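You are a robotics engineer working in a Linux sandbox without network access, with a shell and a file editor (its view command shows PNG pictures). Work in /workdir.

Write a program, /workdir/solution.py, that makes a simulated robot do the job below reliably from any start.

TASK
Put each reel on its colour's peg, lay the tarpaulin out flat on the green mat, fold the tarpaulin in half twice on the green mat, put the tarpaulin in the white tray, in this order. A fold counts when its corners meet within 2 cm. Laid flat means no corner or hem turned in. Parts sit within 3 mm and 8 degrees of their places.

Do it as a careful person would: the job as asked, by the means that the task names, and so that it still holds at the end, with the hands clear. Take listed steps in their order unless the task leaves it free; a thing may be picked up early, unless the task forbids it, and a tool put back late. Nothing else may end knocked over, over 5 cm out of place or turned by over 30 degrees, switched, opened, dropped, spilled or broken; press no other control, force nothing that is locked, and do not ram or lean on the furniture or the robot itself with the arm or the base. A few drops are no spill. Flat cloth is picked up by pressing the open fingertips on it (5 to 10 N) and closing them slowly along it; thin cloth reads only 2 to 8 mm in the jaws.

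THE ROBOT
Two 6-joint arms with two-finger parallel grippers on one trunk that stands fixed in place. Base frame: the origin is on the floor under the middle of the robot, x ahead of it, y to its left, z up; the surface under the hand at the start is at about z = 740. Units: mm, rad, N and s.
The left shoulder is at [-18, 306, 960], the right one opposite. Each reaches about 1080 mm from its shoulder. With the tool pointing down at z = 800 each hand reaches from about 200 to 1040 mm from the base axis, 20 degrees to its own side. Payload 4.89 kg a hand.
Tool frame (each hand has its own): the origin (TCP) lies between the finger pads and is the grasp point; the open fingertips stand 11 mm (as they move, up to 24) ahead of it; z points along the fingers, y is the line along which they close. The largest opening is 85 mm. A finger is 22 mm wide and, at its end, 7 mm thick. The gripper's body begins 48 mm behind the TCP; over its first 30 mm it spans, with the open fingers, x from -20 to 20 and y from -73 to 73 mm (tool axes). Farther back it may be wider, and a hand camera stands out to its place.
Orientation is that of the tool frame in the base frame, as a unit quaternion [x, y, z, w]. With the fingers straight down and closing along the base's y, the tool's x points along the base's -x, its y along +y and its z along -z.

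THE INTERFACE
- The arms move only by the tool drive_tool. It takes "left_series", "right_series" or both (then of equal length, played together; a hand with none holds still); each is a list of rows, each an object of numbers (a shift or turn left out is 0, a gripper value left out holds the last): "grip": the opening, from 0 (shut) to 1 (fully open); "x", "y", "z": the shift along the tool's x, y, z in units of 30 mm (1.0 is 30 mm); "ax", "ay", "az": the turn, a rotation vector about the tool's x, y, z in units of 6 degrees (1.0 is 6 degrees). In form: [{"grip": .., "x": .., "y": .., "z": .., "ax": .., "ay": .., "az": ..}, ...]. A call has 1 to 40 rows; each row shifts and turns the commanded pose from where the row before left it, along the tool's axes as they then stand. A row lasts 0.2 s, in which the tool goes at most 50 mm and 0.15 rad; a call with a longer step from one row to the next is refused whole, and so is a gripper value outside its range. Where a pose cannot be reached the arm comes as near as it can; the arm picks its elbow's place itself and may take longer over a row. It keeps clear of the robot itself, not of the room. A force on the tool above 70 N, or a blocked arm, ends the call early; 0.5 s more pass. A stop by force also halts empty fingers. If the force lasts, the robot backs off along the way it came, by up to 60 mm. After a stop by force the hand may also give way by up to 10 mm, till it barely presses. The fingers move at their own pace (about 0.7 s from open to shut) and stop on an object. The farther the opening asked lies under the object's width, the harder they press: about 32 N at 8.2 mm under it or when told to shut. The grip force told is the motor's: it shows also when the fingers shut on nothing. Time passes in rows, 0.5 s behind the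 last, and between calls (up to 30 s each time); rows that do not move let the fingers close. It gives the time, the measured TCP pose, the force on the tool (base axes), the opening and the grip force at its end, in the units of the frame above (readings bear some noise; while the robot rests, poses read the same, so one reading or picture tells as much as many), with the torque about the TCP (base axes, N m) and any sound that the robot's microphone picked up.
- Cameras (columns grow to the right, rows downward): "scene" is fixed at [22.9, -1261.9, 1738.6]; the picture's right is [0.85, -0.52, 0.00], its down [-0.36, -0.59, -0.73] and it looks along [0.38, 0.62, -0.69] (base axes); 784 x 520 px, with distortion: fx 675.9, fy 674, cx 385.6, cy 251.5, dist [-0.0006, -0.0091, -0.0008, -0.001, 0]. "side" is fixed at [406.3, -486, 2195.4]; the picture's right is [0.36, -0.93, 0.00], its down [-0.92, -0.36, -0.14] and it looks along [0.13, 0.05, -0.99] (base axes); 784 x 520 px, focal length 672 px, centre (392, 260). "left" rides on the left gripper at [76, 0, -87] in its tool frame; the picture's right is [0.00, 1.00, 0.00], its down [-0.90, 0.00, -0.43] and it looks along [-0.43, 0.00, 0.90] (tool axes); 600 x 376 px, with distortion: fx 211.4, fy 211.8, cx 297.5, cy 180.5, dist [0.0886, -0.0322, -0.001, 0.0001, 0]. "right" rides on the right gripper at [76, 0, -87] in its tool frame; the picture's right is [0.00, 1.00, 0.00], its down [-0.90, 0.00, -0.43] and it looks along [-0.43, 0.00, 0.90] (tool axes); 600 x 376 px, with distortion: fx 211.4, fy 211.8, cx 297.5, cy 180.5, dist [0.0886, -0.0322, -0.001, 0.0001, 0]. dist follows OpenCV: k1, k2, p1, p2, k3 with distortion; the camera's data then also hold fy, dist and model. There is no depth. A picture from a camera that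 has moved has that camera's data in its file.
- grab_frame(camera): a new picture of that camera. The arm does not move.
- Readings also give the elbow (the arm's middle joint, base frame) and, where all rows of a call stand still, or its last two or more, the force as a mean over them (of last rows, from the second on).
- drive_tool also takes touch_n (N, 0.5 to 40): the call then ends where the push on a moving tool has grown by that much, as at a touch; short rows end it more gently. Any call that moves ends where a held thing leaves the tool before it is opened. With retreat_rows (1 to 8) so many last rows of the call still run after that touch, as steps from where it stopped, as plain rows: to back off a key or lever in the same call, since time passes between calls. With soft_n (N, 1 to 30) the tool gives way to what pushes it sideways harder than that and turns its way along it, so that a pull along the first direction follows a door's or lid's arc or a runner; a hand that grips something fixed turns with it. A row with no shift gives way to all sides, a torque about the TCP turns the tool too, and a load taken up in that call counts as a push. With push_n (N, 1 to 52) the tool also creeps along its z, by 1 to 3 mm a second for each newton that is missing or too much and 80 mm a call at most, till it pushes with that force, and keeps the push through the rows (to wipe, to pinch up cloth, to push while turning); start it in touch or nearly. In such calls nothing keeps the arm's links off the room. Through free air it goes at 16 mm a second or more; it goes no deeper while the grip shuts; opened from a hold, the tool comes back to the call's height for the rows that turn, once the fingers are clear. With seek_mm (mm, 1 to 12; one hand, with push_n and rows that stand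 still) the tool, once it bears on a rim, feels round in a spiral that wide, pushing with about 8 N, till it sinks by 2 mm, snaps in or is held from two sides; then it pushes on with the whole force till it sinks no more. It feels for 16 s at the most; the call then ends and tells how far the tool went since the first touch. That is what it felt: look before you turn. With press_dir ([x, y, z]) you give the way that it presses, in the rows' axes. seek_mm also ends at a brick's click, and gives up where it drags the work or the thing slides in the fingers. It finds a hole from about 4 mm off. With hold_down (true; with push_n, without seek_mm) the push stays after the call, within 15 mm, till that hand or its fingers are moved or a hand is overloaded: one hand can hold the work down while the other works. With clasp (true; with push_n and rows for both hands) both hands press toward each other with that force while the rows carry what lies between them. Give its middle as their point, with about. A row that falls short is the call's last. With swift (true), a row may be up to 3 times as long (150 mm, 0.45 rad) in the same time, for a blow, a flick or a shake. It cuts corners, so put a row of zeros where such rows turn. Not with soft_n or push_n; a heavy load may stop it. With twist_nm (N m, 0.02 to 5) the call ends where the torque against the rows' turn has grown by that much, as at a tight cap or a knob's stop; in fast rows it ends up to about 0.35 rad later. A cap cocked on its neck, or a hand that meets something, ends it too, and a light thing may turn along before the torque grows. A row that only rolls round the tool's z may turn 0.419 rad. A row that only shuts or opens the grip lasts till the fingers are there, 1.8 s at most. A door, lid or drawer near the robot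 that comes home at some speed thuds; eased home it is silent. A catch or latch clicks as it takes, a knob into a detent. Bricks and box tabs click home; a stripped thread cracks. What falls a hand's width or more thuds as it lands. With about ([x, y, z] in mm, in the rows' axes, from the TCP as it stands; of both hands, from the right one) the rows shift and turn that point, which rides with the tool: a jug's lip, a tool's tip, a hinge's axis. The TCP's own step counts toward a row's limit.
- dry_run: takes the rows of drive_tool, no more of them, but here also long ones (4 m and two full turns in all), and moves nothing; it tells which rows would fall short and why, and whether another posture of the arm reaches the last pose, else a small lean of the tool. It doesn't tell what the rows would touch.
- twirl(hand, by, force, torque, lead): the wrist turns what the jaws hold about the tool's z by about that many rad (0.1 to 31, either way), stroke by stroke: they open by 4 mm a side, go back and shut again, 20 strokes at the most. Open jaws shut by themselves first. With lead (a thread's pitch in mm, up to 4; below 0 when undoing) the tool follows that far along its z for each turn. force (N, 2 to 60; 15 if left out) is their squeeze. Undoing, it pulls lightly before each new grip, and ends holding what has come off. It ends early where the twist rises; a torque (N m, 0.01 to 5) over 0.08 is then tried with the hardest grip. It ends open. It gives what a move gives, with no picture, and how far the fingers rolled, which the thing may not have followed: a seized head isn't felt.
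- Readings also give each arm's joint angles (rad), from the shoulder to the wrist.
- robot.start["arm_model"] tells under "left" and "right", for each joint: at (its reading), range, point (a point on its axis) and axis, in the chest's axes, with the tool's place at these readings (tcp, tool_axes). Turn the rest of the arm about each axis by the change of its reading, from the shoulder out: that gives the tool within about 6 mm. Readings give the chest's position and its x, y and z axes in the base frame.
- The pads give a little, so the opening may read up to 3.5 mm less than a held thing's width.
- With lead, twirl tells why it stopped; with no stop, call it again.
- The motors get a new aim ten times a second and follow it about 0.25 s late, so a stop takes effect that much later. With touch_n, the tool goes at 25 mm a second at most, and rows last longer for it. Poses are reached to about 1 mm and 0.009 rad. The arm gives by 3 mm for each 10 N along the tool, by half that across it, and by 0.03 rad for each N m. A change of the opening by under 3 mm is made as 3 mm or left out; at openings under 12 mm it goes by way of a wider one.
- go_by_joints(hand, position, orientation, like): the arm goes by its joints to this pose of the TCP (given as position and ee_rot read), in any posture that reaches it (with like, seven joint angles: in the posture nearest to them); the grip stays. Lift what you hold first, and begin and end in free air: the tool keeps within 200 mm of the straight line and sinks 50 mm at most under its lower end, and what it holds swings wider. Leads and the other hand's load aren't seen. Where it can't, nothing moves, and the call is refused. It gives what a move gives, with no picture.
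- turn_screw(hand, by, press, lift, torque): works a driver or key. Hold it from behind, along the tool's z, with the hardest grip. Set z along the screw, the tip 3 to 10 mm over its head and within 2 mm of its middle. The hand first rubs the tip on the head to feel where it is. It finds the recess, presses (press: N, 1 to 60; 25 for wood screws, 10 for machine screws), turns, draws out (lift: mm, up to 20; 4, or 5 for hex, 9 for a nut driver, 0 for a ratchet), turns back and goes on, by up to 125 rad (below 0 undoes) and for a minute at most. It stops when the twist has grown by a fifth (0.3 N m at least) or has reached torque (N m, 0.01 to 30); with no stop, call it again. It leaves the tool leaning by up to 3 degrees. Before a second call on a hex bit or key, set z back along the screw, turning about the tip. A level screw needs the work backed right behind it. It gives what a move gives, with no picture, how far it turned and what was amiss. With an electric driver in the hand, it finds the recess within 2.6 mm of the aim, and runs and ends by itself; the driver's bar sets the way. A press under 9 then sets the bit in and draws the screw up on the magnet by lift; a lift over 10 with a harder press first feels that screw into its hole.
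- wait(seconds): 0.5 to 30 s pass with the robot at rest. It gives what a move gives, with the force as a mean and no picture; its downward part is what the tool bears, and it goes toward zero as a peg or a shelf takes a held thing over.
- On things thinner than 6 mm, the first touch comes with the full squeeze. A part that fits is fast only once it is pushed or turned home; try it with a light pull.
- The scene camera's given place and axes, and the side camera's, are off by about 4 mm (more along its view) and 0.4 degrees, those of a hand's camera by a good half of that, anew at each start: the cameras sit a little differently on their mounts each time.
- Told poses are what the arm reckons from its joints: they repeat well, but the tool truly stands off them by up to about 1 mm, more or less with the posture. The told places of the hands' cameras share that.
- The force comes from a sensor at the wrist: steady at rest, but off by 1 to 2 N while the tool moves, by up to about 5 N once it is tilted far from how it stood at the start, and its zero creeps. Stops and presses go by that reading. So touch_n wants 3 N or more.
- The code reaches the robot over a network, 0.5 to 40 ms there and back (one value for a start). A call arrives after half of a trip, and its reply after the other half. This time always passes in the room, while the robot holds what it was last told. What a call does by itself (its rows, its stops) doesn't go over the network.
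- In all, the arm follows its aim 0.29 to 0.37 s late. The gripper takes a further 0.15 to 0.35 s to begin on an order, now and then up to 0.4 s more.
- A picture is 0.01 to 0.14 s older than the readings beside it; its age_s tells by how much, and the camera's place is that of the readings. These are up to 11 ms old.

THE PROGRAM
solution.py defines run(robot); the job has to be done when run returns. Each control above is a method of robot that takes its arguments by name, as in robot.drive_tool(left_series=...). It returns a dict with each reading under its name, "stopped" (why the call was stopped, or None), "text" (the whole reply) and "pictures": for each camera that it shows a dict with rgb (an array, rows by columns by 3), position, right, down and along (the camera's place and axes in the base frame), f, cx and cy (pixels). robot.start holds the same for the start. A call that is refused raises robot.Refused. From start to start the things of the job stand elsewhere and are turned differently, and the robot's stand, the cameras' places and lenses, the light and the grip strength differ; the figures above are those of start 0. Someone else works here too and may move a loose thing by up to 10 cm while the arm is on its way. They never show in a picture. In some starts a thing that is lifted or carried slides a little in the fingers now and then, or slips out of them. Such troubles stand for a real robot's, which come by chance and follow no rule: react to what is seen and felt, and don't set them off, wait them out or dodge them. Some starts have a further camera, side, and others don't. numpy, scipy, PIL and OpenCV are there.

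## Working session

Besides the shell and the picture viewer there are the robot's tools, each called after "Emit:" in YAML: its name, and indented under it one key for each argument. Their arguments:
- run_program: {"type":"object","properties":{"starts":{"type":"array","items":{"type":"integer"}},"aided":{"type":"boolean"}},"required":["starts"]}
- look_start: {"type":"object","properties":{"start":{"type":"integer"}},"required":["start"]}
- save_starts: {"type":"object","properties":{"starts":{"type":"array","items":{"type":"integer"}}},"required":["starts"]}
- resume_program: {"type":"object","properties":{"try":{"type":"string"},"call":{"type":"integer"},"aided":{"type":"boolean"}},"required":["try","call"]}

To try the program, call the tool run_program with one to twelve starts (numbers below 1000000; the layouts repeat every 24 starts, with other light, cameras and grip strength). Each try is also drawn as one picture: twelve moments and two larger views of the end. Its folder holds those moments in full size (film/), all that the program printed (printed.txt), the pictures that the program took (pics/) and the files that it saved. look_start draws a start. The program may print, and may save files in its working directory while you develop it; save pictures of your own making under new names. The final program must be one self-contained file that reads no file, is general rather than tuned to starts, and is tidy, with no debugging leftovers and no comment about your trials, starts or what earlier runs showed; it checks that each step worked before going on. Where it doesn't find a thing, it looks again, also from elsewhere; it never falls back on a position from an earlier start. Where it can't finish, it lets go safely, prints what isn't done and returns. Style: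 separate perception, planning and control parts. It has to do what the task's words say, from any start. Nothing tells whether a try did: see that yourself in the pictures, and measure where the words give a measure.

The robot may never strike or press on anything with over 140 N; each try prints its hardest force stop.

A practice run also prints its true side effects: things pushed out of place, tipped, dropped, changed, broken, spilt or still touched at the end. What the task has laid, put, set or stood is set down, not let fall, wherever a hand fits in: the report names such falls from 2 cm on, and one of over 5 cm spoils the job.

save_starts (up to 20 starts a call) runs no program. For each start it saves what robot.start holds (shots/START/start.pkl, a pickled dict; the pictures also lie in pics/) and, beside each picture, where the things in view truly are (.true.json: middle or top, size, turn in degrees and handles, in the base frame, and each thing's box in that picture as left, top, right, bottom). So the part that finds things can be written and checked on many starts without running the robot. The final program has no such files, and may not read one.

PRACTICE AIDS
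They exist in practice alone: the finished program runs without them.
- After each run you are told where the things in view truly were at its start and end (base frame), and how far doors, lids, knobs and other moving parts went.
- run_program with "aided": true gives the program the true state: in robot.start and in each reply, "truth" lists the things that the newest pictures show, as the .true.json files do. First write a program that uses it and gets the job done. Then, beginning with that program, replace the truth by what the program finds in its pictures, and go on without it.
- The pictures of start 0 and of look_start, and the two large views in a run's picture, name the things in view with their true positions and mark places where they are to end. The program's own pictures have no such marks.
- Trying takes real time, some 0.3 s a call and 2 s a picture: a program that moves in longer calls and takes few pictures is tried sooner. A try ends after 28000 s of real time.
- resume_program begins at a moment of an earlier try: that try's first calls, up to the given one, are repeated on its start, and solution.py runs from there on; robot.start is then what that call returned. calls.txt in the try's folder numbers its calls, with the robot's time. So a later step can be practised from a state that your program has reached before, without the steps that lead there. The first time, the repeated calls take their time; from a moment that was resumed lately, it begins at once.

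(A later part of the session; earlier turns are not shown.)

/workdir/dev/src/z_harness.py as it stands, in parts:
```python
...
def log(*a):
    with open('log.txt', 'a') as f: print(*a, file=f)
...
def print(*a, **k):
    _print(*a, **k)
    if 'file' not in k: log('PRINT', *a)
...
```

```bash
cd /workdir; for r in runs/053_*; do echo $r; grep -E "TRIAL|CRASH|PRINT|STOP|short" $r/log.txt | cut -c1-200; done
```

```text
runs/053_start254
  #31 t60.6 r98 10 rows {'touch_n': 4} ('l', [439.4, -268.6, 773.6], [-0.7, 0.8, 0.9], 28.9) STOP stopped in row 10 (left hand): the force on the tool changed by as much as was asked; the commanded po
  #45 t84.2 r135 10 rows {'touch_n': 4} ('l', [438.9, -220.5, 774.2], [-0.3, -0.1, 0.9], 28.6) STOP stopped in row 10 (left hand): the force on the tool changed by as much as was asked; the commanded 
  #59 t104.3 r172 10 rows {'touch_n': 4} ('l', [439.5, -171.2, 773.6], [-0.9, -0.4, 1.3], 27.9) STOP stopped in row 10 (left hand): the force on the tool changed by as much as was asked; the commanded
  #69 t121.4 r197 15 rows {} ('l', [438.7, -45.8, 819.3], [-0.4, 0.1, 0.3], 18.0) STOP stopped in row 15 (left hand): the held thing left the tool; the commanded pose is now the measured one
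PRINT The red reel: stopped in row 15 (left hand): the held thing left the tool; the commanded pose is now the measured one.
  #83 t142.8 r236 10 rows {'touch_n': 4} ('l', [439.5, -121.8, 773.8], [-0.4, 0.0, 1.0], 27.9) STOP stopped in row 10 (left hand): the force on the tool changed by as much as was asked; the commanded 
TRIAL B ([-1, -3, -2, 6], [3, -1, 0, -3]) -> ([1, -1, -5, 4], [5, -1, -1, -2]) top 759.0 depth [136. 181.] MAX 10.8 9.3
TRIAL A ([1, -1, -5, 4], [5, -1, -1, -2]) -> ([1, -2, -4, 4], [4, -1, -1, -2]) top 761.0 depth [123. 184.] MAX 9.3 8.2
TRIAL E ([1, -2, -4, 4], [4, -1, -1, -2]) -> ([-1, -4, -5, 9], [5, -2, -2, -2]) top 759.0 depth [133. 184.] MAX 8.2 14.1
TRIAL D ([-1, -4, -5, 9], [5, -2, -2, -2]) -> ([-2, -3, -4, 9], [5, -2, -2, -1]) top 761.0 depth [130. 183.] MAX 14.1 13.3
  dry left hand would fall short: row 17 (row 17: the arm would meet the robot's body; short by 9.0 mm and 0.035 rad; no clear posture reaches the last pose
  dry left hand would fall short: row 17 (row 17: the arm would meet the robot's body; short by 10.0 mm and 0.035 rad; no clear posture reaches the last pos
  dry left hand would fall short: row 17 (row 17: the arm would meet the robot's body; short by 10.0 mm and 0.035 rad; no clear posture reaches the last pos
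  dry left hand would fall short: row 17 (row 17: the arm would meet the robot's body; short by 9.0 mm and 0.035 rad; no clear posture reaches the last pose
  dry left hand would fall short: row 17 (row 17: the arm would meet the robot's body; short by 11.0 mm and 0.052 rad; no clear posture reaches the last pos
  dry left hand would fall short: row 17 (row 17: the arm would meet the robot's body; short by 10.0 mm and 0.035 rad; no clear posture reaches the last pos
  dry left hand would fall short: row 17 (row 17: the arm would meet the robot's body; short by 11.0 mm and 0.052 rad; no clear posture reaches the last pos
  dry left hand would fall short: row 17 (row 17: the arm would meet the robot's body; short by 8.0 mm and 0.035 rad; no clear posture reaches the last pose
  dry left hand would fall short: row 17 (row 17: the arm would meet the robot's body; short by 11.0 mm and 0.052 rad; no clear posture reaches the last pos
  dry left hand would fall short: row 17 (row 17: the arm would meet the robot's body; short by 11.0 mm and 0.052 rad; no clear posture reaches the last pos
  dry left hand would fall short: row 17 (row 17: the arm would meet the robot's body; short by 9.0 mm and 0.035 rad; no clear posture reaches the last pose
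  dry left hand would fall short: row 17 (row 17: the arm would meet the robot's body; short by 13.0 mm and 0.052 rad; no clear posture reaches the last pos
  dry left hand would fall short: row 17 (row 17: the arm would meet the robot's body; short by 10.0 mm and 0.035 rad; no clear posture reaches the last pos
  dry left hand would fall short: row 17 (row 17: the arm would meet the robot's body; short by 13.0 mm and 0.052 rad; no clear posture reaches the last pos
  dry left hand would fall short: row 17 (row 17: the arm would meet the robot's body; short by 8.0 mm and 0.035 rad; no clear posture reaches the last pose
  dry left hand would fall short: row 17 (row 17: the arm would meet the robot's body; short by 13.0 mm and 0.052 rad; no clear posture reaches the last pos
  dry left hand would fall short: row 17 (row 17: the arm would meet the robot's body; short by 11.0 mm and 0.052 rad; no clear posture reaches the last pos
  dry left hand would fall short: row 17 (row 17: the arm would meet the robot's body; short by 13.0 mm and 0.052 rad; no clear posture reaches the last pos
  dry left hand would fall short: row 17 (row 17: the arm would meet the robot's body; short by 5.0 mm and 0.017 rad; no clear posture reaches the last pose
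  dry left hand would fall short: row 17 (row 17: the arm would meet the robot's body; short by 13.0 mm and 0.052 rad; no clear posture reaches the last pos
  dry left hand would fall short: row 17 (row 17: the arm would meet the robot's body; short by 9.0 mm and 0.035 rad; no clear posture reaches the last pose
  dry left hand would fall short: row 6, 7, 17 (row 6: the arm would meet the robot's body; short by 4.0 mm and 0.0 rad; no clear posture reaches the last p
  dry left hand would fall short: row 17 (row 17: the arm would meet the robot's body; short by 10.0 mm and 0.035 rad; no clear posture reaches the last pos
  dry left hand would fall short: row 6, 7, 17 (row 6: the arm would meet the robot's body; short by 4.0 mm and 0.0 rad; no clear posture reaches the last p
  dry left hand would fall short: row 17 (row 17: the arm would meet the robot's body; short by 8.0 mm and 0.035 rad; no clear posture reaches the last pose
  dry left hand would fall short: row 6, 7, 17 (row 6: the arm would meet the robot's body; short by 4.0 mm and 0.0 rad; no clear posture reaches the last p
  dry left hand would fall short: row 17 (row 17: the arm would meet the robot's body; short by 13.0 mm and 0.052 rad; no clear posture reaches the last pos
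  dry left hand would fall short: row 17 (row 17: the arm would meet the robot's body; short by 11.0 mm and 0.052 rad; no clear posture reaches the last pos
  dry left hand would fall short: row 6, 7, 17 (row 6: the arm would meet the robot's body; short by 4.0 mm and 0.0 rad; no clear posture reaches the last p
  dry left hand would fall short: row 17 (row 17: the arm would meet the robot's body; short by 5.0 mm and 0.017 rad; no clear posture reaches the last pose
  dry left hand would fall short: row 6, 7, 17 (row 6: the arm would meet the robot's body; short by 4.0 mm and 0.0 rad; no clear posture reaches the last p
  dry left hand would fall short: row 17 (row 17: the arm would meet the robot's body; short by 9.0 mm and 0.035 rad; no clear posture reaches the last pose
  dry left hand would fall short: row 17 (row 17: the arm would meet the robot's body; short by 13.0 mm and 0.052 rad; no clear posture reaches the last pos
  dry left hand would fall short: row 6, 7, 17 (row 6: the arm would meet the robot's body; short by 4.0 mm and 0.0 rad; no clear posture reaches the last p
TRIAL C ([-2, -3, -4, 9], [5, -2, -2, -1]) -> ([-2, -3, -6, 11], [6, -3, -3, 0]) top 769.0 depth [132. 184.] MAX 13.3 16.6
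TRIAL E* ([-2, -3, -6, 11], [6, -3, -3, 0]) -> ([0, -3, -7, 10], [6, -1, -4, -1]) top 766.0 depth [130. 185.] MAX 16.6 16.9
PRINT Done.
runs/053_start961
  #31 t60.8 r90 10 rows {'touch_n': 4} ('l', [639.8, -219.4, 774.4], [0.5, 0.5, 0.6], 28.8) STOP stopped in row 10 (left hand): the force on the tool changed by as much as was asked; the commanded pos
  #45 t85.9 r128 10 rows {'touch_n': 4} ('l', [639.3, -170.1, 773.9], [0.3, 0.2, 0.4], 28.8) STOP stopped in row 10 (left hand): the force on the tool changed by as much as was asked; the commanded po
  #59 t106.7 r159 10 rows {'touch_n': 4} ('l', [640.3, -121.7, 801.5], [0.8, -0.1, -0.4], 28.8) STOP stopped in row 6 (left hand): the force on the tool changed by as much as was asked; the commanded 
  #60 t108.9 r163 7 rows {'touch_n': 5} ('l', [640.4, -121.2, 774.1], [0.0, -0.3, 0.1], 28.8) STOP stopped in row 7 (left hand): the force on the tool changed by as much as was asked; the commanded po
  #74 t129.5 r198 10 rows {'touch_n': 4} ('l', [640.4, -73.3, 774.6], [-0.1, 0.2, 1.2], 28.8) STOP stopped in row 10 (left hand): the force on the tool changed by as much as was asked; the commanded p
TRIAL E ([-3, -3, -1, 6], [4, -1, 0, -3]) -> ([-3, -5, -3, 11], [5, -1, 1, -4]) top 763.0 depth [126. 182.] MAX 12.4 17.1
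PRINT Stopped: the tarpaulin was not found.
PRINT Not done: the tarpaulin in the tray.
runs/053_start964
  #31 t61.8 r103 10 rows {'touch_n': 4} ('l', [590.7, -118.1, 773.9], [-0.1, -0.1, 1.0], 28.4) STOP stopped in row 10 (left hand): the force on the tool changed by as much as was asked; the commanded 
  #55 t96.7 r167 12 rows {} ('l', [681.7, 159.9, 817.7], [0.3, 0.2, 0.1], 20.9) STOP stopped in row 5 (left hand): the held thing left the tool; the commanded pose is now the measured one
PRINT The yellow reel: stopped in row 5 (left hand): the held thing left the tool; the commanded pose is now the measured one.
  #69 t119.2 r204 10 rows {'touch_n': 4} ('l', [590.4, -19.9, 773.8], [0.5, -0.3, 0.6], 28.4) STOP stopped in row 10 (left hand): the force on the tool changed by as much as was asked; the commanded p
  #83 t139.6 r238 10 rows {'touch_n': 4} ('l', [590.8, 28.7, 774.4], [-0.4, -0.3, 0.8], 28.0) STOP stopped in row 10 (left hand): the force on the tool changed by as much as was asked; the commanded p
TRIAL B ([-2, -1, -2, 6], [4, -2, 1, -3]) -> ([-5, -3, -2, 9], [6, -1, 0, -4]) top 763.0 depth [126. 182.] MAX 12.2 16.9
TRIAL C ([-5, -3, -2, 9], [6, -1, 0, -4]) -> ([-4, -4, -2, 11], [7, -1, 0, -5]) top 778.0 depth [122. 189.] MAX 16.9 18.8
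TRIAL D ([-4, -4, -2, 11], [7, -1, 0, -5]) -> ([-7, -4, 0, 11], [5, -1, 1, -5]) top 772.0 depth [119. 185.] MAX 18.8 20.3
TRIAL E ([-7, -4, 0, 11], [5, -1, 1, -5]) -> ([-6, -6, -1, 13], [6, -1, 1, -6]) top 769.0 depth [125. 182.] MAX 20.3 22.0
PRINT The fingers did not hold the whole hem.
TRIAL A ([-6, -6, -1, 13], [6, -1, 1, -6]) -> ([-4, -6, -2, 12], [6, 0, 1, -7]) top 773.0 depth [121. 187.] MAX 22.0 21.7
PRINT Stopped: its hem does not come to lie along the table's edge.
PRINT Not done: the tarpaulin in the tray.
runs/053_start966
  #31 t60.8 r92 10 rows {'touch_n': 4} ('l', [639.7, -169.1, 774.5], [0.5, -0.3, 0.3], 28.9) STOP stopped in row 10 (left hand): the force on the tool changed by as much as was asked; the commanded po
  #45 t81.4 r126 10 rows {'touch_n': 4} ('l', [640.0, -120.2, 774.6], [-0.1, 0.5, 1.0], 28.9) STOP stopped in row 10 (left hand): the force on the tool changed by as much as was asked; the commanded p
  #59 t102.1 r159 10 rows {'touch_n': 4} ('l', [639.5, -70.8, 773.9], [-0.4, 0.7, 0.7], 28.3) STOP stopped in row 10 (left hand): the force on the tool changed by as much as was asked; the commanded p
  #68 t115.7 r180 3 rows {} ('l', [784.9, 91.2, 818.2], [-0.5, 0.4, -0.2], 17.9) STOP stopped in row 3 (left hand): the held thing left the tool; the commanded pose is now the measured one
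PRINT The red reel: it slipped out of the fingers.
  #78 t131.9 r205 8 rows {} ('l', [640.7, 55.2, 817.3], [0.0, 0.6, 0.2], 18.5) STOP stopped in row 8 (left hand): the held thing left the tool; the commanded pose is now the measured one
PRINT The red reel: stopped in row 8 (left hand): the held thing left the tool; the commanded pose is now the measured one.
  #92 t151.8 r235 10 rows {'touch_n': 4} ('l', [639.2, -21.9, 774.2], [-0.3, -0.2, 0.6], 28.1) STOP stopped in row 10 (left hand): the force on the tool changed by as much as was asked; the commanded 
TRIAL B ([-3, -2, -1, 7], [2, -5, 3, 0]) -> ([-4, -4, -3, 11], [3, -5, 3, -1]) top 763.0 depth [127. 176.] MAX 11.8 15.7
TRIAL C ([-4, -4, -3, 11], [3, -5, 3, -1]) -> ([-8, -6, -1, 15], [7, -3, 2, -6]) top 766.0 depth [122. 183.] MAX 15.7 25.8
TRIAL D ([-6, -8, 15, -1], [-3, 7, -6, 2]) -> ([-8, -10, 20, -2], [-8, 8, -2, 2]) top 761.0 depth [135. 181.] MAX 25.8 31.2
TRIAL E ([-10, -8, 20, -2], [8, -8, -2, 2]) -> ([-6, -3, 9, 1], [8, -8, -3, 2]) top 762.0 depth [119. 187.] MAX 31.2 19.5
TRIAL A ([-3, -6, 9, 1], [-8, 8, -3, 2]) -> ([-2, -2, 8, -3], [-5, 9, -4, 1]) top 769.0 depth [132. 185.] MAX 19.5 19.6
TRIAL E* ([-2, -2, -3, 8], [-5, 9, 1, -4]) -> ([-2, 0, -5, 8], [-3, 9, -3, -3]) top 772.0 depth [130. 189.] MAX 19.6 19.2
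PRINT Done.
runs/053_start967
  #30 t62.8 r103 10 rows {'touch_n': 4} ('l', [640.7, -218.2, 774.1], [0.0, 0.1, 1.5], 28.4) STOP stopped in row 10 (left hand): the force on the tool changed by as much as was asked; the commanded po
  #44 t83.6 r138 10 rows {'touch_n': 4} ('l', [641.0, -169.4, 801.7], [0.1, -0.2, -0.2], 28.8) STOP stopped in row 6 (left hand): the force on the tool changed by as much as was asked; the commanded p
  #45 t85.9 r142 7 rows {'touch_n': 5} ('l', [640.7, -169.1, 774.4], [-0.4, -0.3, 1.1], 28.8) STOP stopped in row 7 (left hand): the force on the tool changed by as much as was asked; the commanded po
  #57 t104.6 r174 4 rows {} ('l', [640.7, -121.1, 818.0], [-0.3, 0.6, 0.4], 21.6) STOP stopped in row 4 (left hand): the held thing left the tool; the commanded pose is now the measured one
PRINT The yellow reel: stopped in row 4 (left hand): the held thing left the tool; the commanded pose is now the measured one.
  #83 t141.6 r236 10 rows {'touch_n': 4} ('l', [640.9, -72.0, 774.1], [-0.1, 0.2, 0.9], 28.8) STOP stopped in row 10 (left hand): the force on the tool changed by as much as was asked; the commanded p
TRIAL D ([1, 1, -4, 3], [5, 0, -1, -4]) -> ([-2, -1, -5, 8], [7, 0, -2, -4]) top 766.0 depth [124. 178.] MAX 10.5 14.3
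TRIAL E ([-2, -1, -5, 8], [7, 0, -2, -4]) -> ([-2, -2, 2, 3], [8, 2, 0, -9]) top 767.0 depth [119. 190.] MAX 14.3 18.7
TRIAL A ([-2, -2, 2, 3], [8, 2, 0, -9]) -> ([-5, 0, 1, 4], [9, 0, -1, -8]) top 770.0 depth [120. 188.] MAX 18.7 27.0
PRINT Stopped: the tarpaulin was not found.
PRINT Not done: the tarpaulin in the tray.
runs/053_start970
  #30 t61.5 r102 10 rows {'touch_n': 4} ('l', [590.5, -218.7, 773.9], [-0.5, 0.6, 0.9], 28.8) STOP stopped in row 10 (left hand): the force on the tool changed by as much as was asked; the commanded p
  #44 t84.5 r145 10 rows {'touch_n': 4} ('l', [589.7, -169.7, 773.9], [-0.3, 0.5, 0.9], 28.4) STOP stopped in row 10 (left hand): the force on the tool changed by as much as was asked; the commanded p
  #58 t107.4 r185 10 rows {'touch_n': 4} ('l', [589.8, -120.7, 774.3], [-0.3, 0.0, 1.0], 28.8) STOP stopped in row 10 (left hand): the force on the tool changed by as much as was asked; the commanded 
  #72 t127.3 r223 10 rows {'touch_n': 4} ('l', [589.6, -71.5, 774.4], [-0.7, -0.2, 1.4], 28.1) STOP stopped in row 10 (left hand): the force on the tool changed by as much as was asked; the commanded 
TRIAL D ([-3, -3, -1, 6], [3, -4, 2, -2]) -> ([-3, -5, -3, 10], [5, -3, 1, -3]) top 764.0 depth [124. 183.] MAX 11.0 15.3
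TRIAL E ([-3, -5, -3, 10], [5, -3, 1, -3]) -> ([-8, -2, -1, 12], [6, -3, 2, -4]) top 761.0 depth [133. 180.] MAX 15.3 22.9
TRIAL A ([12, -8, -2, -1], [-4, 6, -3, 2]) -> ([92, -36, -30, -26], [-46, 16, 12, 18]) top 762.0 depth [132. 180.] MAX 22.9 141.8
TRIAL B ([-36, -26, 92, -30], [16, 18, -46, 12]) -> ([-29, -39, 77, -9], [30, 8, -62, 25]) top 765.0 depth [130. 186.] MAX 141.8 141.7
TRIAL C ([-29, -9, -39, 77], [30, 25, 8, -62]) -> ([-34, -30, -7, 70], [30, 26, 12, -68]) top 768.0 depth [123. 192.] MAX 141.7 143.5
TRIAL E* ([-34, -30, -7, 70], [30, 26, 12, -68]) -> ([-24, -22, 2, 44], [36, 30, 18, -85]) top 775.0 depth [120. 193.] MAX 143.5 139.7
PRINT Done.
runs/053_start972
  #31 t61.0 r93 10 rows {'touch_n': 4} ('l', [589.4, -169.9, 774.3], [0.5, 0.5, 1.1], 28.8) STOP stopped in row 10 (left hand): the force on the tool changed by as much as was asked; the commanded pos
  #45 t81.0 r128 10 rows {'touch_n': 4} ('l', [588.7, -121.2, 782.1], [0.9, 0.0, -0.7], 28.1) STOP stopped in row 10 (left hand): the force on the tool changed by as much as was asked; the commanded p
  #46 t82.5 r131 3 rows {'touch_n': 5} ('l', [588.5, -121.3, 774.1], [1.1, 0.0, 0.5], 28.1) STOP stopped in row 3 (left hand): the force on the tool changed by as much as was asked; the commanded pose
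  #60 t103.5 r168 10 rows {'touch_n': 4} ('l', [588.5, -71.9, 774.4], [0.2, 0.1, 1.1], 28.8) STOP stopped in row 10 (left hand): the force on the tool changed by as much as was asked; the commanded po
  #74 t123.5 r203 10 rows {'touch_n': 4} ('l', [588.6, -22.3, 774.5], [0.3, 0.0, 1.5], 28.3) STOP stopped in row 10 (left hand): the force on the tool changed by as much as was asked; the commanded po
TRIAL A ([-4, -1, -2, 7], [-3, 0, 3, -1]) -> ([-4, 0, -2, 6], [-1, 1, 3, -2]) top 762.0 depth [125. 182.] MAX 12.6 11.2
TRIAL B ([-4, 0, 6, -2], [-1, 1, -2, 3]) -> ([-4, -1, 7, -2], [-2, -1, -1, 4]) top 760.0 depth [137. 187.] MAX 11.2 13.1
TRIAL C ([-4, -1, -2, 7], [-2, -1, 4, -1]) -> ([-5, -2, -2, 8], [-2, -2, 4, -1]) top 762.0 depth [128. 184.] MAX 13.1 13.4
PRINT The fingers did not hold the whole hem.
TRIAL D ([-5, 8, -2, -2], [-2, -1, -2, 4]) -> ([-37, 26, -5, 16], [-11, 2, -4, 13]) top 764.0 depth [117. 180.] MAX 13.4 64.2
TRIAL E ([-37, 26, 16, -5], [-11, 2, 13, -4]) -> ([-27, 23, 11, -6], [-3, -4, 11, -4]) top 766.0 depth [112. 187.] MAX 64.2 50.4
PRINT Stopped: the tarpaulin was not found.
PRINT Not done: the tarpaulin in the tray.
runs/053_start973
  #31 t58.0 r87 10 rows {'touch_n': 4} ('l', [539.6, -218.8, 774.2], [0.1, 0.4, 0.7], 28.8) STOP stopped in row 10 (left hand): the force on the tool changed by as much as was asked; the commanded pos
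  #45 t80.2 r122 10 rows {'touch_n': 4} ('l', [540.8, -170.3, 802.3], [0.1, 1.9, 0.7], 28.3) STOP stopped in row 5 (left hand): the force on the tool changed by as much as was asked; the commanded pos
  #46 t81.2 r123 7 rows {'touch_n': 5} ('l', [540.6, -170.2, 801.4], [-0.3, 1.4, 0.4], 28.3) STOP stopped in row 3 (left hand): the force on the tool changed by as much as was asked; the commanded pos
  #47 t83.4 r127 7 rows {'touch_n': 6} ('l', [540.8, -169.6, 774.0], [-0.2, 1.5, 1.4], 28.3) STOP stopped in row 7 (left hand): the force on the tool changed by as much as was asked; the commanded pos
  #61 t103.7 r162 10 rows {'touch_n': 4} ('l', [539.8, -121.6, 774.8], [0.2, 0.9, 0.6], 28.1) STOP stopped in row 10 (left hand): the force on the tool changed by as much as was asked; the commanded p
  #75 t124.4 r195 10 rows {'touch_n': 4} ('l', [540.1, -72.9, 774.0], [0.2, 0.8, 1.0], 28.8) STOP stopped in row 10 (left hand): the force on the tool changed by as much as was asked; the commanded po
TRIAL D ([-2, 0, -4, 5], [2, -4, 3, -1]) -> ([-1, -2, -6, 8], [4, -4, 2, -2]) top 768.0 depth [126. 181.] MAX 10.0 14.6
TRIAL E ([-1, -2, -6, 8], [4, -4, 2, -2]) -> ([-4, -2, -4, 10], [6, -2, 1, -6]) top 762.0 depth [127. 180.] MAX 14.6 18.7
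TRIAL A ([-4, -2, -4, 10], [6, -2, 1, -6]) -> ([-23, -20, -16, 59], [27, 20, 24, -71]) top 762.0 depth [135. 186.] MAX 18.7 128.2
TRIAL B ([-23, -20, -16, 59], [27, 20, 24, -71]) -> ([-25, -22, -20, 67], [27, 20, 24, -71]) top 762.0 depth [135. 186.] MAX 128.2 134.8
TRIAL C ([-25, -22, -20, 67], [27, 20, 24, -71]) -> ([-26, -23, -21, 71], [27, 21, 24, -72]) top 762.0 depth [133. 187.] MAX 134.8 138.1
TRIAL E* ([-26, -23, -21, 71], [27, 21, 24, -72]) -> ([-27, -25, -23, 75], [33, 26, 29, -88]) top 765.0 depth [131. 188.] MAX 138.1 158.0
PRINT Done.
runs/053_start975
  #31 t59.9 r97 10 rows {'touch_n': 4} ('l', [589.5, -168.5, 773.9], [0.2, -0.3, 1.0], 28.8) STOP stopped in row 10 (left hand): the force on the tool changed by as much as was asked; the commanded po
  #45 t82.0 r134 10 rows {'touch_n': 4} ('l', [589.3, -119.8, 774.2], [-0.3, -0.8, 1.5], 28.8) STOP stopped in row 10 (left hand): the force on the tool changed by as much as was asked; the commanded 
  #59 t103.0 r173 10 rows {'touch_n': 4} ('l', [590.5, -70.3, 774.6], [-0.1, -0.1, 1.3], 28.1) STOP stopped in row 10 (left hand): the force on the tool changed by as much as was asked; the commanded 
  #73 t125.0 r209 10 rows {'touch_n': 4} ('l', [590.1, -21.8, 773.5], [0.3, 0.0, 0.9], 28.8) STOP stopped in row 10 (left hand): the force on the tool changed by as much as was asked; the commanded po
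TRIAL C ([-2, -1, -2, 5], [4, -4, 0, -1]) -> ([-1, -3, -4, 7], [6, -2, -1, -3]) top 766.0 depth [121. 179.] MAX 9.8 12.2
TRIAL D ([-1, -3, -4, 7], [6, -2, -1, -3]) -> ([0, -3, -5, 7], [8, -1, -1, -6]) top 763.0 depth [135. 187.] MAX 12.2 16.2
TRIAL E ([0, -3, -5, 7], [8, -1, -1, -6]) -> ([-22, -25, -25, 71], [29, 21, 21, -70]) top 764.0 depth [128. 186.] MAX 16.2 136.5
PRINT The fingers did not hold the whole hem.
PRINT The fingers did not hold the whole hem.
PRINT The fingers did not hold the whole hem.
PRINT Stopped: the fingers got no hold of its hem.
PRINT Not done: the tarpaulin in the tray.
runs/053_start976
  #31 t61.3 r97 10 rows {'touch_n': 4} ('l', [589.2, -267.9, 774.2], [0.2, 0.0, 1.6], 28.1) STOP stopped in row 10 (left hand): the force on the tool changed by as much as was asked; the commanded pos
  #45 t83.3 r132 10 rows {'touch_n': 4} ('l', [589.5, -219.8, 774.4], [0.3, -0.1, 1.0], 28.9) STOP stopped in row 10 (left hand): the force on the tool changed by as much as was asked; the commanded p
  #59 t103.5 r164 10 rows {'touch_n': 4} ('l', [589.3, -169.8, 774.1], [0.4, 0.3, 1.1], 28.5) STOP stopped in row 10 (left hand): the force on the tool changed by as much as was asked; the commanded p
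  #73 t125.9 r201 9 rows {'touch_n': 4} ('l', [588.8, -121.2, 774.5], [0.1, 0.2, 1.2], 28.9) STOP stopped in row 9 (left hand): the force on the tool changed by as much as was asked; the commanded pos
TRIAL C ([-4, -3, 0, 7], [4, -3, 0, -2]) -> ([-6, -5, -2, 12], [5, -2, 0, -3]) top 762.0 depth [128. 181.] MAX 14.0 19.4
TRIAL B ([-6, -5, -2, 12], [5, -2, 0, -3]) -> ([-1, -2, -2, 6], [15, 7, 6, -27]) top 767.0 depth [126. 186.] MAX 19.4 42.7
TRIAL A ([-1, -2, -2, 6], [15, 7, 6, -27]) -> ([4, 2, -8, 1], [16, 9, 5, -31]) top 765.0 depth [130. 185.] MAX 42.7 47.2
TRIAL E ([4, 2, -8, 1], [16, 9, 5, -31]) -> ([-2, -2, 5, 0], [19, 11, 4, -34]) top 767.0 depth [125. 192.] MAX 47.2 54.9
TRIAL D ([-2, -2, 5, 0], [19, 11, 4, -34]) -> ([-2, -2, 5, -2], [19, 11, 1, -32]) top 767.0 depth [127. 194.] MAX 54.9 53.3
TRIAL B* ([-2, -2, 5, -2], [19, 11, 1, -32]) -> ([-21, -21, -14, 56], [39, 29, 18, -86]) top 771.0 depth [119. 193.] MAX 53.3 147.5
PRINT Done.
runs/053_start978
  #31 t61.1 r100 10 rows {'touch_n': 4} ('l', [591.7, -268.3, 799.0], [0.1, 0.2, -0.6], 28.0) STOP stopped in row 6 (left hand): the force on the tool changed by as much as was asked; the commanded po
  #32 t63.2 r105 6 rows {'touch_n': 5} ('l', [591.1, -268.1, 771.6], [0.5, -0.1, 0.4], 28.0) STOP stopped in row 6 (left hand): the force on the tool changed by as much as was asked; the commanded pos
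  #43 t85.7 r139 15 rows {} ('r', [598.4, -140.3, 817.7], [0.2, 0.1, -0.3], 21.2) STOP stopped in row 15 (right hand): the held thing left the tool; the commanded pose is now the measured one
PRINT The green reel: stopped in row 15 (right hand): the held thing left the tool; the commanded pose is now the measured one.
  #54 t105.2 r170 18 rows {} ('l', [676.9, -37.2, 822.1], [0.4, -0.1, -0.3], 20.8) STOP stopped in row 6 (left hand): the held thing left the tool; the commanded pose is now the measured one
PRINT The green reel: stopped in row 6 (left hand): the held thing left the tool; the commanded pose is now the measured one.
  #65 t126.2 r203 5 rows {'touch_n': 3} ('l', [712.0, 139.8, 772.8], [1.0, 0.0, 1.4], 28.0) STOP stopped in row 5 (left hand): the force on the tool changed by as much as was asked; the commanded pose
  #77 t144.5 r233 6 rows {'touch_n': 3} ('l', [718.5, 147.3, 766.4], [0.2, -0.1, 0.2], 28.0) STOP stopped in row 6 (left hand): the force on the tool changed by as much as was asked; the commanded pos
  #91 t169.0 r270 10 rows {'touch_n': 4} ('l', [590.7, -219.6, 774.0], [-1.1, 0.3, 1.0], 28.0) STOP stopped in row 10 (left hand): the force on the tool changed by as much as was asked; the commanded 
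  #105 t191.9 r309 10 rows {'touch_n': 4} ('l', [591.0, -171.0, 773.9], [-0.5, 0.6, 1.4], 28.0) STOP stopped in row 10 (left hand): the force on the tool changed by as much as was asked; the commanded
  #119 t211.9 r349 10 rows {'touch_n': 4} ('l', [591.1, -121.4, 774.1], [-0.4, 0.6, 0.0], 28.4) STOP stopped in row 10 (left hand): the force on the tool changed by as much as was asked; the commanded
TRIAL D ([-2, -1, -2, 5], [4, -5, 3, -1]) -> ([-3, -2, -3, 8], [5, -5, 1, -2]) top 765.0 depth [122. 183.] MAX 10.7 13.9
PRINT Stopped: the tarpaulin was not found.
PRINT Not done: the tarpaulin in the tray.
runs/053_start979
  #31 t61.2 r88 10 rows {'touch_n': 4} ('l', [439.7, -268.6, 773.9], [-0.3, -0.3, 0.3], 28.8) STOP stopped in row 10 (left hand): the force on the tool changed by as much as was asked; the commanded p
  #45 t84.5 r124 10 rows {'touch_n': 4} ('l', [440.5, -219.5, 774.1], [0.0, 0.0, 0.5], 28.8) STOP stopped in row 10 (left hand): the force on the tool changed by as much as was asked; the commanded po
  #59 t104.2 r159 10 rows {'touch_n': 4} ('l', [440.6, -170.8, 773.9], [-0.3, -0.2, 0.7], 28.5) STOP stopped in row 10 (left hand): the force on the tool changed by as much as was asked; the commanded
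  #73 t124.4 r193 10 rows {'touch_n': 4} ('l', [439.7, -121.6, 774.8], [0.1, -0.1, 0.3], 28.5) STOP stopped in row 10 (left hand): the force on the tool changed by as much as was asked; the commanded 
TRIAL E ([-3, -3, -1, 6], [4, -5, 2, -2]) -> ([-2, -3, -3, 8], [5, -4, 2, -2]) top 766.0 depth [122. 182.] MAX 11.9 12.4
PRINT Stopped: the tarpaulin was not found.
PRINT Not done: the tarpaulin in the tray.
```

```bash
cd /workdir && for r in 979 961 978; do echo == $r; grep -E "^(SHEET|TARP|SLIDE|TRIAL|HOLD|PRINT)" runs/053_start$r/log.txt | awk '/^TRIAL/{f=1} {a[NR]=$0} f&&!g{print a[NR-2]; print a[NR-1]; g=1} f' | sed -E "s/ \{'01.*MAX/ MAX/; s/array//g" | cut -c1-190; done; grep -n "def straightened" -A16 dev/src/b_perception.py; grep -n "def find_sheet" -A52 dev/src/b_perception.py;  grep -n "def sheet_facing" -A12 dev/src/b_perception.py
```

```text
== 979
SHEET 2 [[499.3  44.4] -0.0 [122.  182.2]] exp [[507.   43.7] 0.6 [150. 190.]] [[439, -45], [559, -49], [562, 139], [438, 132]]
TARP f2 [[438, 132, 745], [437, 123, 745], [437, 129, 744], [448, 125, 743]] top 766.0 open 0.24 MAX 12.4
TRIAL E ([-3, -3, -1, 6], [4, -5, 2, -2]) -> ([-2, -3, -3, 8], [5, -4, 2, -2]) top 766.0 depth [122. 182.] MAX 11.9 12.4
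SLIDE {'left': (([499.3,  44.4]), ([382.1,  42.3]))} [[382.1  42.3] -2.1 [122.  182.2]]
PRINT Stopped: the tarpaulin was not found.
PRINT Not done: the tarpaulin in the tray.
== 961
SHEET 2 [[698.5  89.5] -0.3 [125.8 182.1]] exp [[708.   88.9] 0.7 [150. 190.]] [[633, -1], [760, -2], [762, 184], [638, 178]]
TARP f2 [[638, 179, 745], [637, 173, 744], [638, 175, 743], [653, 171, 743]] top 763.0 open 0.24 MAX 17.1
TRIAL E ([-3, -3, -1, 6], [4, -1, 0, -3]) -> ([-3, -5, -3, 11], [5, -1, 1, -4]) top 763.0 depth [126. 182.] MAX 12.4 17.1
SLIDE {'left': (([698.5,  89.5]), ([584.8,  89.8]))} [[584.8  89.8] -0.5 [125.8 182.1]]
PRINT Stopped: the tarpaulin was not found.
PRINT Not done: the tarpaulin in the tray.
== 978
SHEET 2 [[652.7  43.8] -1.2 [122.1 183.3]] exp [[658.5  39.9] -0.1 [150. 190.]] [[590, -44], [711, -51], [717, 137], [594, 134]]
TARP f2 [[593, 133, 746], [594, 123, 745], [593, 129, 744], [604, 125, 743]] top 765.0 open 0.23 MAX 13.9
TRIAL D ([-2, -1, -2, 5], [4, -5, 3, -1]) -> ([-3, -2, -3, 8], [5, -5, 1, -2]) top 765.0 depth [122. 183.] MAX 10.7 13.9
SLIDE {'left': (([652.7,  43.8]), ([533. ,  39.9]))} [[533.   39.9] -1.9 [122.1 183.3]]
SHEET 2 [[534.5  38.8] -2.5 [108.  176.4]] exp [[533.   39.9] -1.9 [122.1 183.3]] [[476, -41], [588, -57], [589, 128], [486, 126]]
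TARP f2 [[483, 130, 724], [483, 119, 724], [484, 126, 722], [493, 120, 731]] top 762.0 open 0.23 MAX 15.8
SLIDE {'left': (([527.6,  39. ]), ([532.5,  35.2]))} [[532.5  35.2] -4.0 [121.8 175.5]]
SHEET 2 [[534.6  35.4] -5.1 [108.1 172. ]] exp [[532.5  35.2] -4.0 [121.8 175.5]] [[474, -39], [584, -62], [592, 120], [488, 122]]
TARP f2 [[485, 127, 721], [486, 118, 722], [488, 125, 723], [496, 119, 733]] top 761.0 open 0.22 MAX 18.1
SLIDE {'left': (([527.8,  35.9]), ([532.3,  33.6]))} [[532.3  33.6] -4.8 [121.7 171. ]]
PRINT Stopped: the tarpaulin was not found.
PRINT Not done: the tarpaulin in the tray.
345:def straightened(sheet, flat):
346-    """The sheet as it would lie if its near hem did not droop, with the sides as long as those of flat."""
347-    corners = sheet.corners.copy()
348-    for near, far in ((0, 1), (3, 2)):
349-        corners[near] = corners[far] + unit(corners[near] - corners[far]) * apart(flat.corners[near], flat.corners[far])
350-    return sheet_with(corners, sheet.outline)
351-
352-
353-def sheet_facing(sheet, direction):
354-    """The same sheet, with its axes and corners renamed so that u is nearest to direction."""
355-    rect = sheet.rect.facing(direction)
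356-    quarters = round((rect.angle - sheet.rect.angle) / (math.pi / 2))
357-    return sheet._replace(rect=rect, corners=np.roll(sheet.corners, -quarters, axis=0))
358-
359-
360-def find_corner(view, guess, outward):
361-    """The corner of the tarpaulin that lies near guess beside the shut fingers, or None."""
326:def find_sheet(view, expected, z):
327-    """The tarpaulin near the expected rectangle, with its axes named as those of that rectangle."""
328-    top = TopView(view, expected.grown(170), z)
329-    patches = top.blobs(top.mask('blue'), 6000, gap=5, speck=0)
330-    if not patches:
331-        return None
332-    outline = patches[0].outline
333-    rect = Rect.around(outline).facing(expected.u)
334-    corners = np.array([corner_of(outline, heading(rect.angle + (2 * k - 3) * math.pi / 4)) for k in range(4)])
335-    return sheet_with(corners, outline)
336-
337-
338-def sheet_with(corners, outline):
339-    along_u = (corners[1] + corners[2] - corners[0] - corners[3]) / 2
340-    along_v = (corners[2] + corners[3] - corners[0] - corners[1]) / 2
341-    rect = Rect(corners.mean(0), bearing(along_u - left_of(along_v)), (length(along_u), length(along_v)))
342-    return Sheet(rect, corners, outline)
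343-
344-
345-def straightened(sheet, flat):
346-    """The sheet as it would lie if its near hem did not droop, with the sides as long as those of flat."""
347-    corners = sheet.corners.copy()
348-    for near, far in ((0, 1), (3, 2)):
349-        corners[near] = corners[far] + unit(corners[near] - corners[far]) * apart(flat.corners[near], flat.corners[far])
350-    return sheet_with(corners, sheet.outline)
351-
352-
353-def sheet_facing(sheet, direction):
354-    """The same sheet, with its axes and corners renamed so that u is nearest to direction."""
355-    rect = sheet.rect.facing(direction)
356-    quarters = round((rect.angle - sheet.rect.angle) / (math.pi / 2))
357-    return sheet._replace(rect=rect, corners=np.roll(sheet.corners, -quarters, axis=0))
358-
359-
360-def find_corner(view, guess, outward):
361-    """The corner of the tarpaulin that lies near guess beside the shut fingers, or None."""
362-    top = TopView(view.past_fingertips(), Rect(guess, 0.0, (130, 130)), guess[2], 0.7)
363-    patches = top.blobs(top.mask('blue'), 500, gap=3, speck=0)
364-    corner = corner_of(patches[0].outline, outward) if patches else None
365-    return corner if patches and apart(corner, guess) < 45 else None
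366-
367-
353:def sheet_facing(sheet, direction):
354-    """The same sheet, with its axes and corners renamed so that u is nearest to direction."""
355-    rect = sheet.rect.facing(direction)
356-    quarters = round((rect.angle - sheet.rect.angle) / (math.pi / 2))
357-    return sheet._replace(rect=rect, corners=np.roll(sheet.corners, -quarters, axis=0))
358-
359-
360-def find_corner(view, guess, outward):
361-    """The corner of the tarpaulin that lies near guess beside the shut fingers, or None."""
362-    top = TopView(view.past_fingertips(), Rect(guess, 0.0, (130, 130)), guess[2], 0.7)
363-    patches = top.blobs(top.mask('blue'), 500, gap=3, speck=0)
364-    corner = corner_of(patches[0].outline, outward) if patches else None
365-    return corner if patches and apart(corner, guess) < 45 else None
```

```bash
cd /workdir && cat > dev/t32.py <<'EOF'
import sys,re,glob,numpy as np
def nums(s): return [float(x) for x in re.findall(r'-?\d+\.?\d*(?:e-?\d+)?', s)]
for r in sorted(sum((glob.glob(f'runs/{a}_*') for a in sys.argv[1:]),[])):
    out=[]
    for l in open(r+'/log.txt'):
        if l.startswith('TRIAL'): break
        if l.startswith('SHEET 2'):
            x=nums(l); c=np.array(x[11:19]).reshape(4,2)
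            out.append('%d/%d'%(np.linalg.norm(c[0]-c[1]),np.linalg.norm(c[2]-c[3])))
        if l.startswith('TARP f2'):
            x=nums(l[8:]); out[-1]+='(z%d t%d)'%(min(x[2:12:3]),x[12])
        if l.startswith('HOLD') and out: out.append('H')
    print(r[5:],' '.join(out))
EOF
python3 dev/t32.py 040 043 046 053
```

```text
040_start962 127/134 132/141 125/127 H 144/121
040_start963 134/134 133/139 127/130 H 141/126
040_start965 130/131 132/139 127/129 H 139/122
040_start966 131/134 133/141 124/129 H 141/120
040_start968 132/140 136/144 123/133 H 137/134
040_start969 126/138 133/144 127/131 H 124/130
040_start970 131/137 131/144 131/130 H 131/129
040_start971 127/135 133/143 125/128 H 144/144
040_start973 133/136 132/142
040_start977 135/134 134/142 129/133 H 136/125
040_start979 134/132 133/141 129/130 H 144/120
040_start983 133/138 133/143 124/133 H 137/120
043_start1008 138/152 136/146 H 188/180
043_start960 140/152 140/153 H 188/183
043_start961 129/135 134/142 127/131 H 141/124
043_start964 138/130 140/137 126/138 H 124/125
043_start967 
043_start972 138/142 138/141 139/138 H 140/136 134/134 H 143/138
043_start974 133/134 133/140 126/127 H 141/137
043_start975 133/135 133/141 126/129 H 144/125
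043_start976 126/132 132/139 127/130 H 137/124
043_start978 135/131 137/138 127/136 H 134/125
043_start984 135/147 135/141 H 186/178
043_start997 132/138 132/144 126/131 H 139/122
046_start254 126/137(z743 t760) 134/144(z743 t760) 125/131(z735 t761) H 139/128(z746 t765)
046_start960 
046_start964 130/140(z743 t760) 133/146(z743 t760) 130/131(z734 t760) H 134/141(z746 t773)
046_start970 128/135(z743 t763) 133/142(z743 t762) 127/130(z734 t762) H 140/123(z746 t765)
046_start972 135/136(z743 t760) 136/138(z743 t759) 131/136(z736 t759) H 138/122(z746 t766)
046_start975 128/141(z743 t760) 132/144(z743 t760) 124/134(z734 t760) 123/129(z728 t760) H 142/120(z746 t766)
046_start977 128/136(z743 t762) 131/143(z743 t762) 126/129(z733 t762) H 134/121(z746 t769)
046_start978 127/134(z743 t763) 131/141(z743 t763) 125/127(z732 t763) H 133/119(z746 t767)
046_start979 125/136(z743 t762) 132/143(z743 t761) 127/129(z734 t762) H 141/119(z746 t764)
046_start984 136/142(z743 t760) 135/136(z743 t754) H 186/182(z746 t762)
053_start254 132/131(z743 t764) 134/138(z743 t764) 126/130(z734 t764) H 136/137(z743 t759)
053_start961 128/132(z743 t764) 133/140(z743 t764) 128/129(z735 t764) H 127/124(z743 t763)
053_start964 130/135(z743 t763) 132/141(z743 t763) 126/130(z735 t763) H 131/122(z743 t763)
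053_start966 133/139(z743 t761) 134/144(z743 t761) 123/133(z735 t761) H 131/123(z743 t763)
053_start967 129/133(z743 t763) 130/139(z743 t763) 126/129(z734 t763) H 124/123(z743 t766)
053_start970 131/135(z743 t763) 136/142(z743 t763) 127/128(z734 t763) H 124/124(z743 t764)
053_start972 136/140(z743 t760) 137/139(z743 t760) 135/136(z735 t760) H 131/119(z743 t762)
053_start973 131/140(z743 t760) 132/145(z743 t760) 125/130(z735 t760) H 126/127(z743 t768)
053_start975 129/136(z743 t762) 137/143(z743 t762) 125/131(z734 t762) H 121/123(z743 t766)
053_start976 134/130(z743 t765) 132/137(z743 t764) 127/128(z733 t764) H 135/122(z743 t762)
053_start978 133/136(z743 t762) 131/143(z743 t761) 125/130(z735 t762) H 121/123(z743 t765)
053_start979 133/133(z743 t763) 133/142(z743 t763) 127/130(z734 t763) H 120/124(z743 t766)
```

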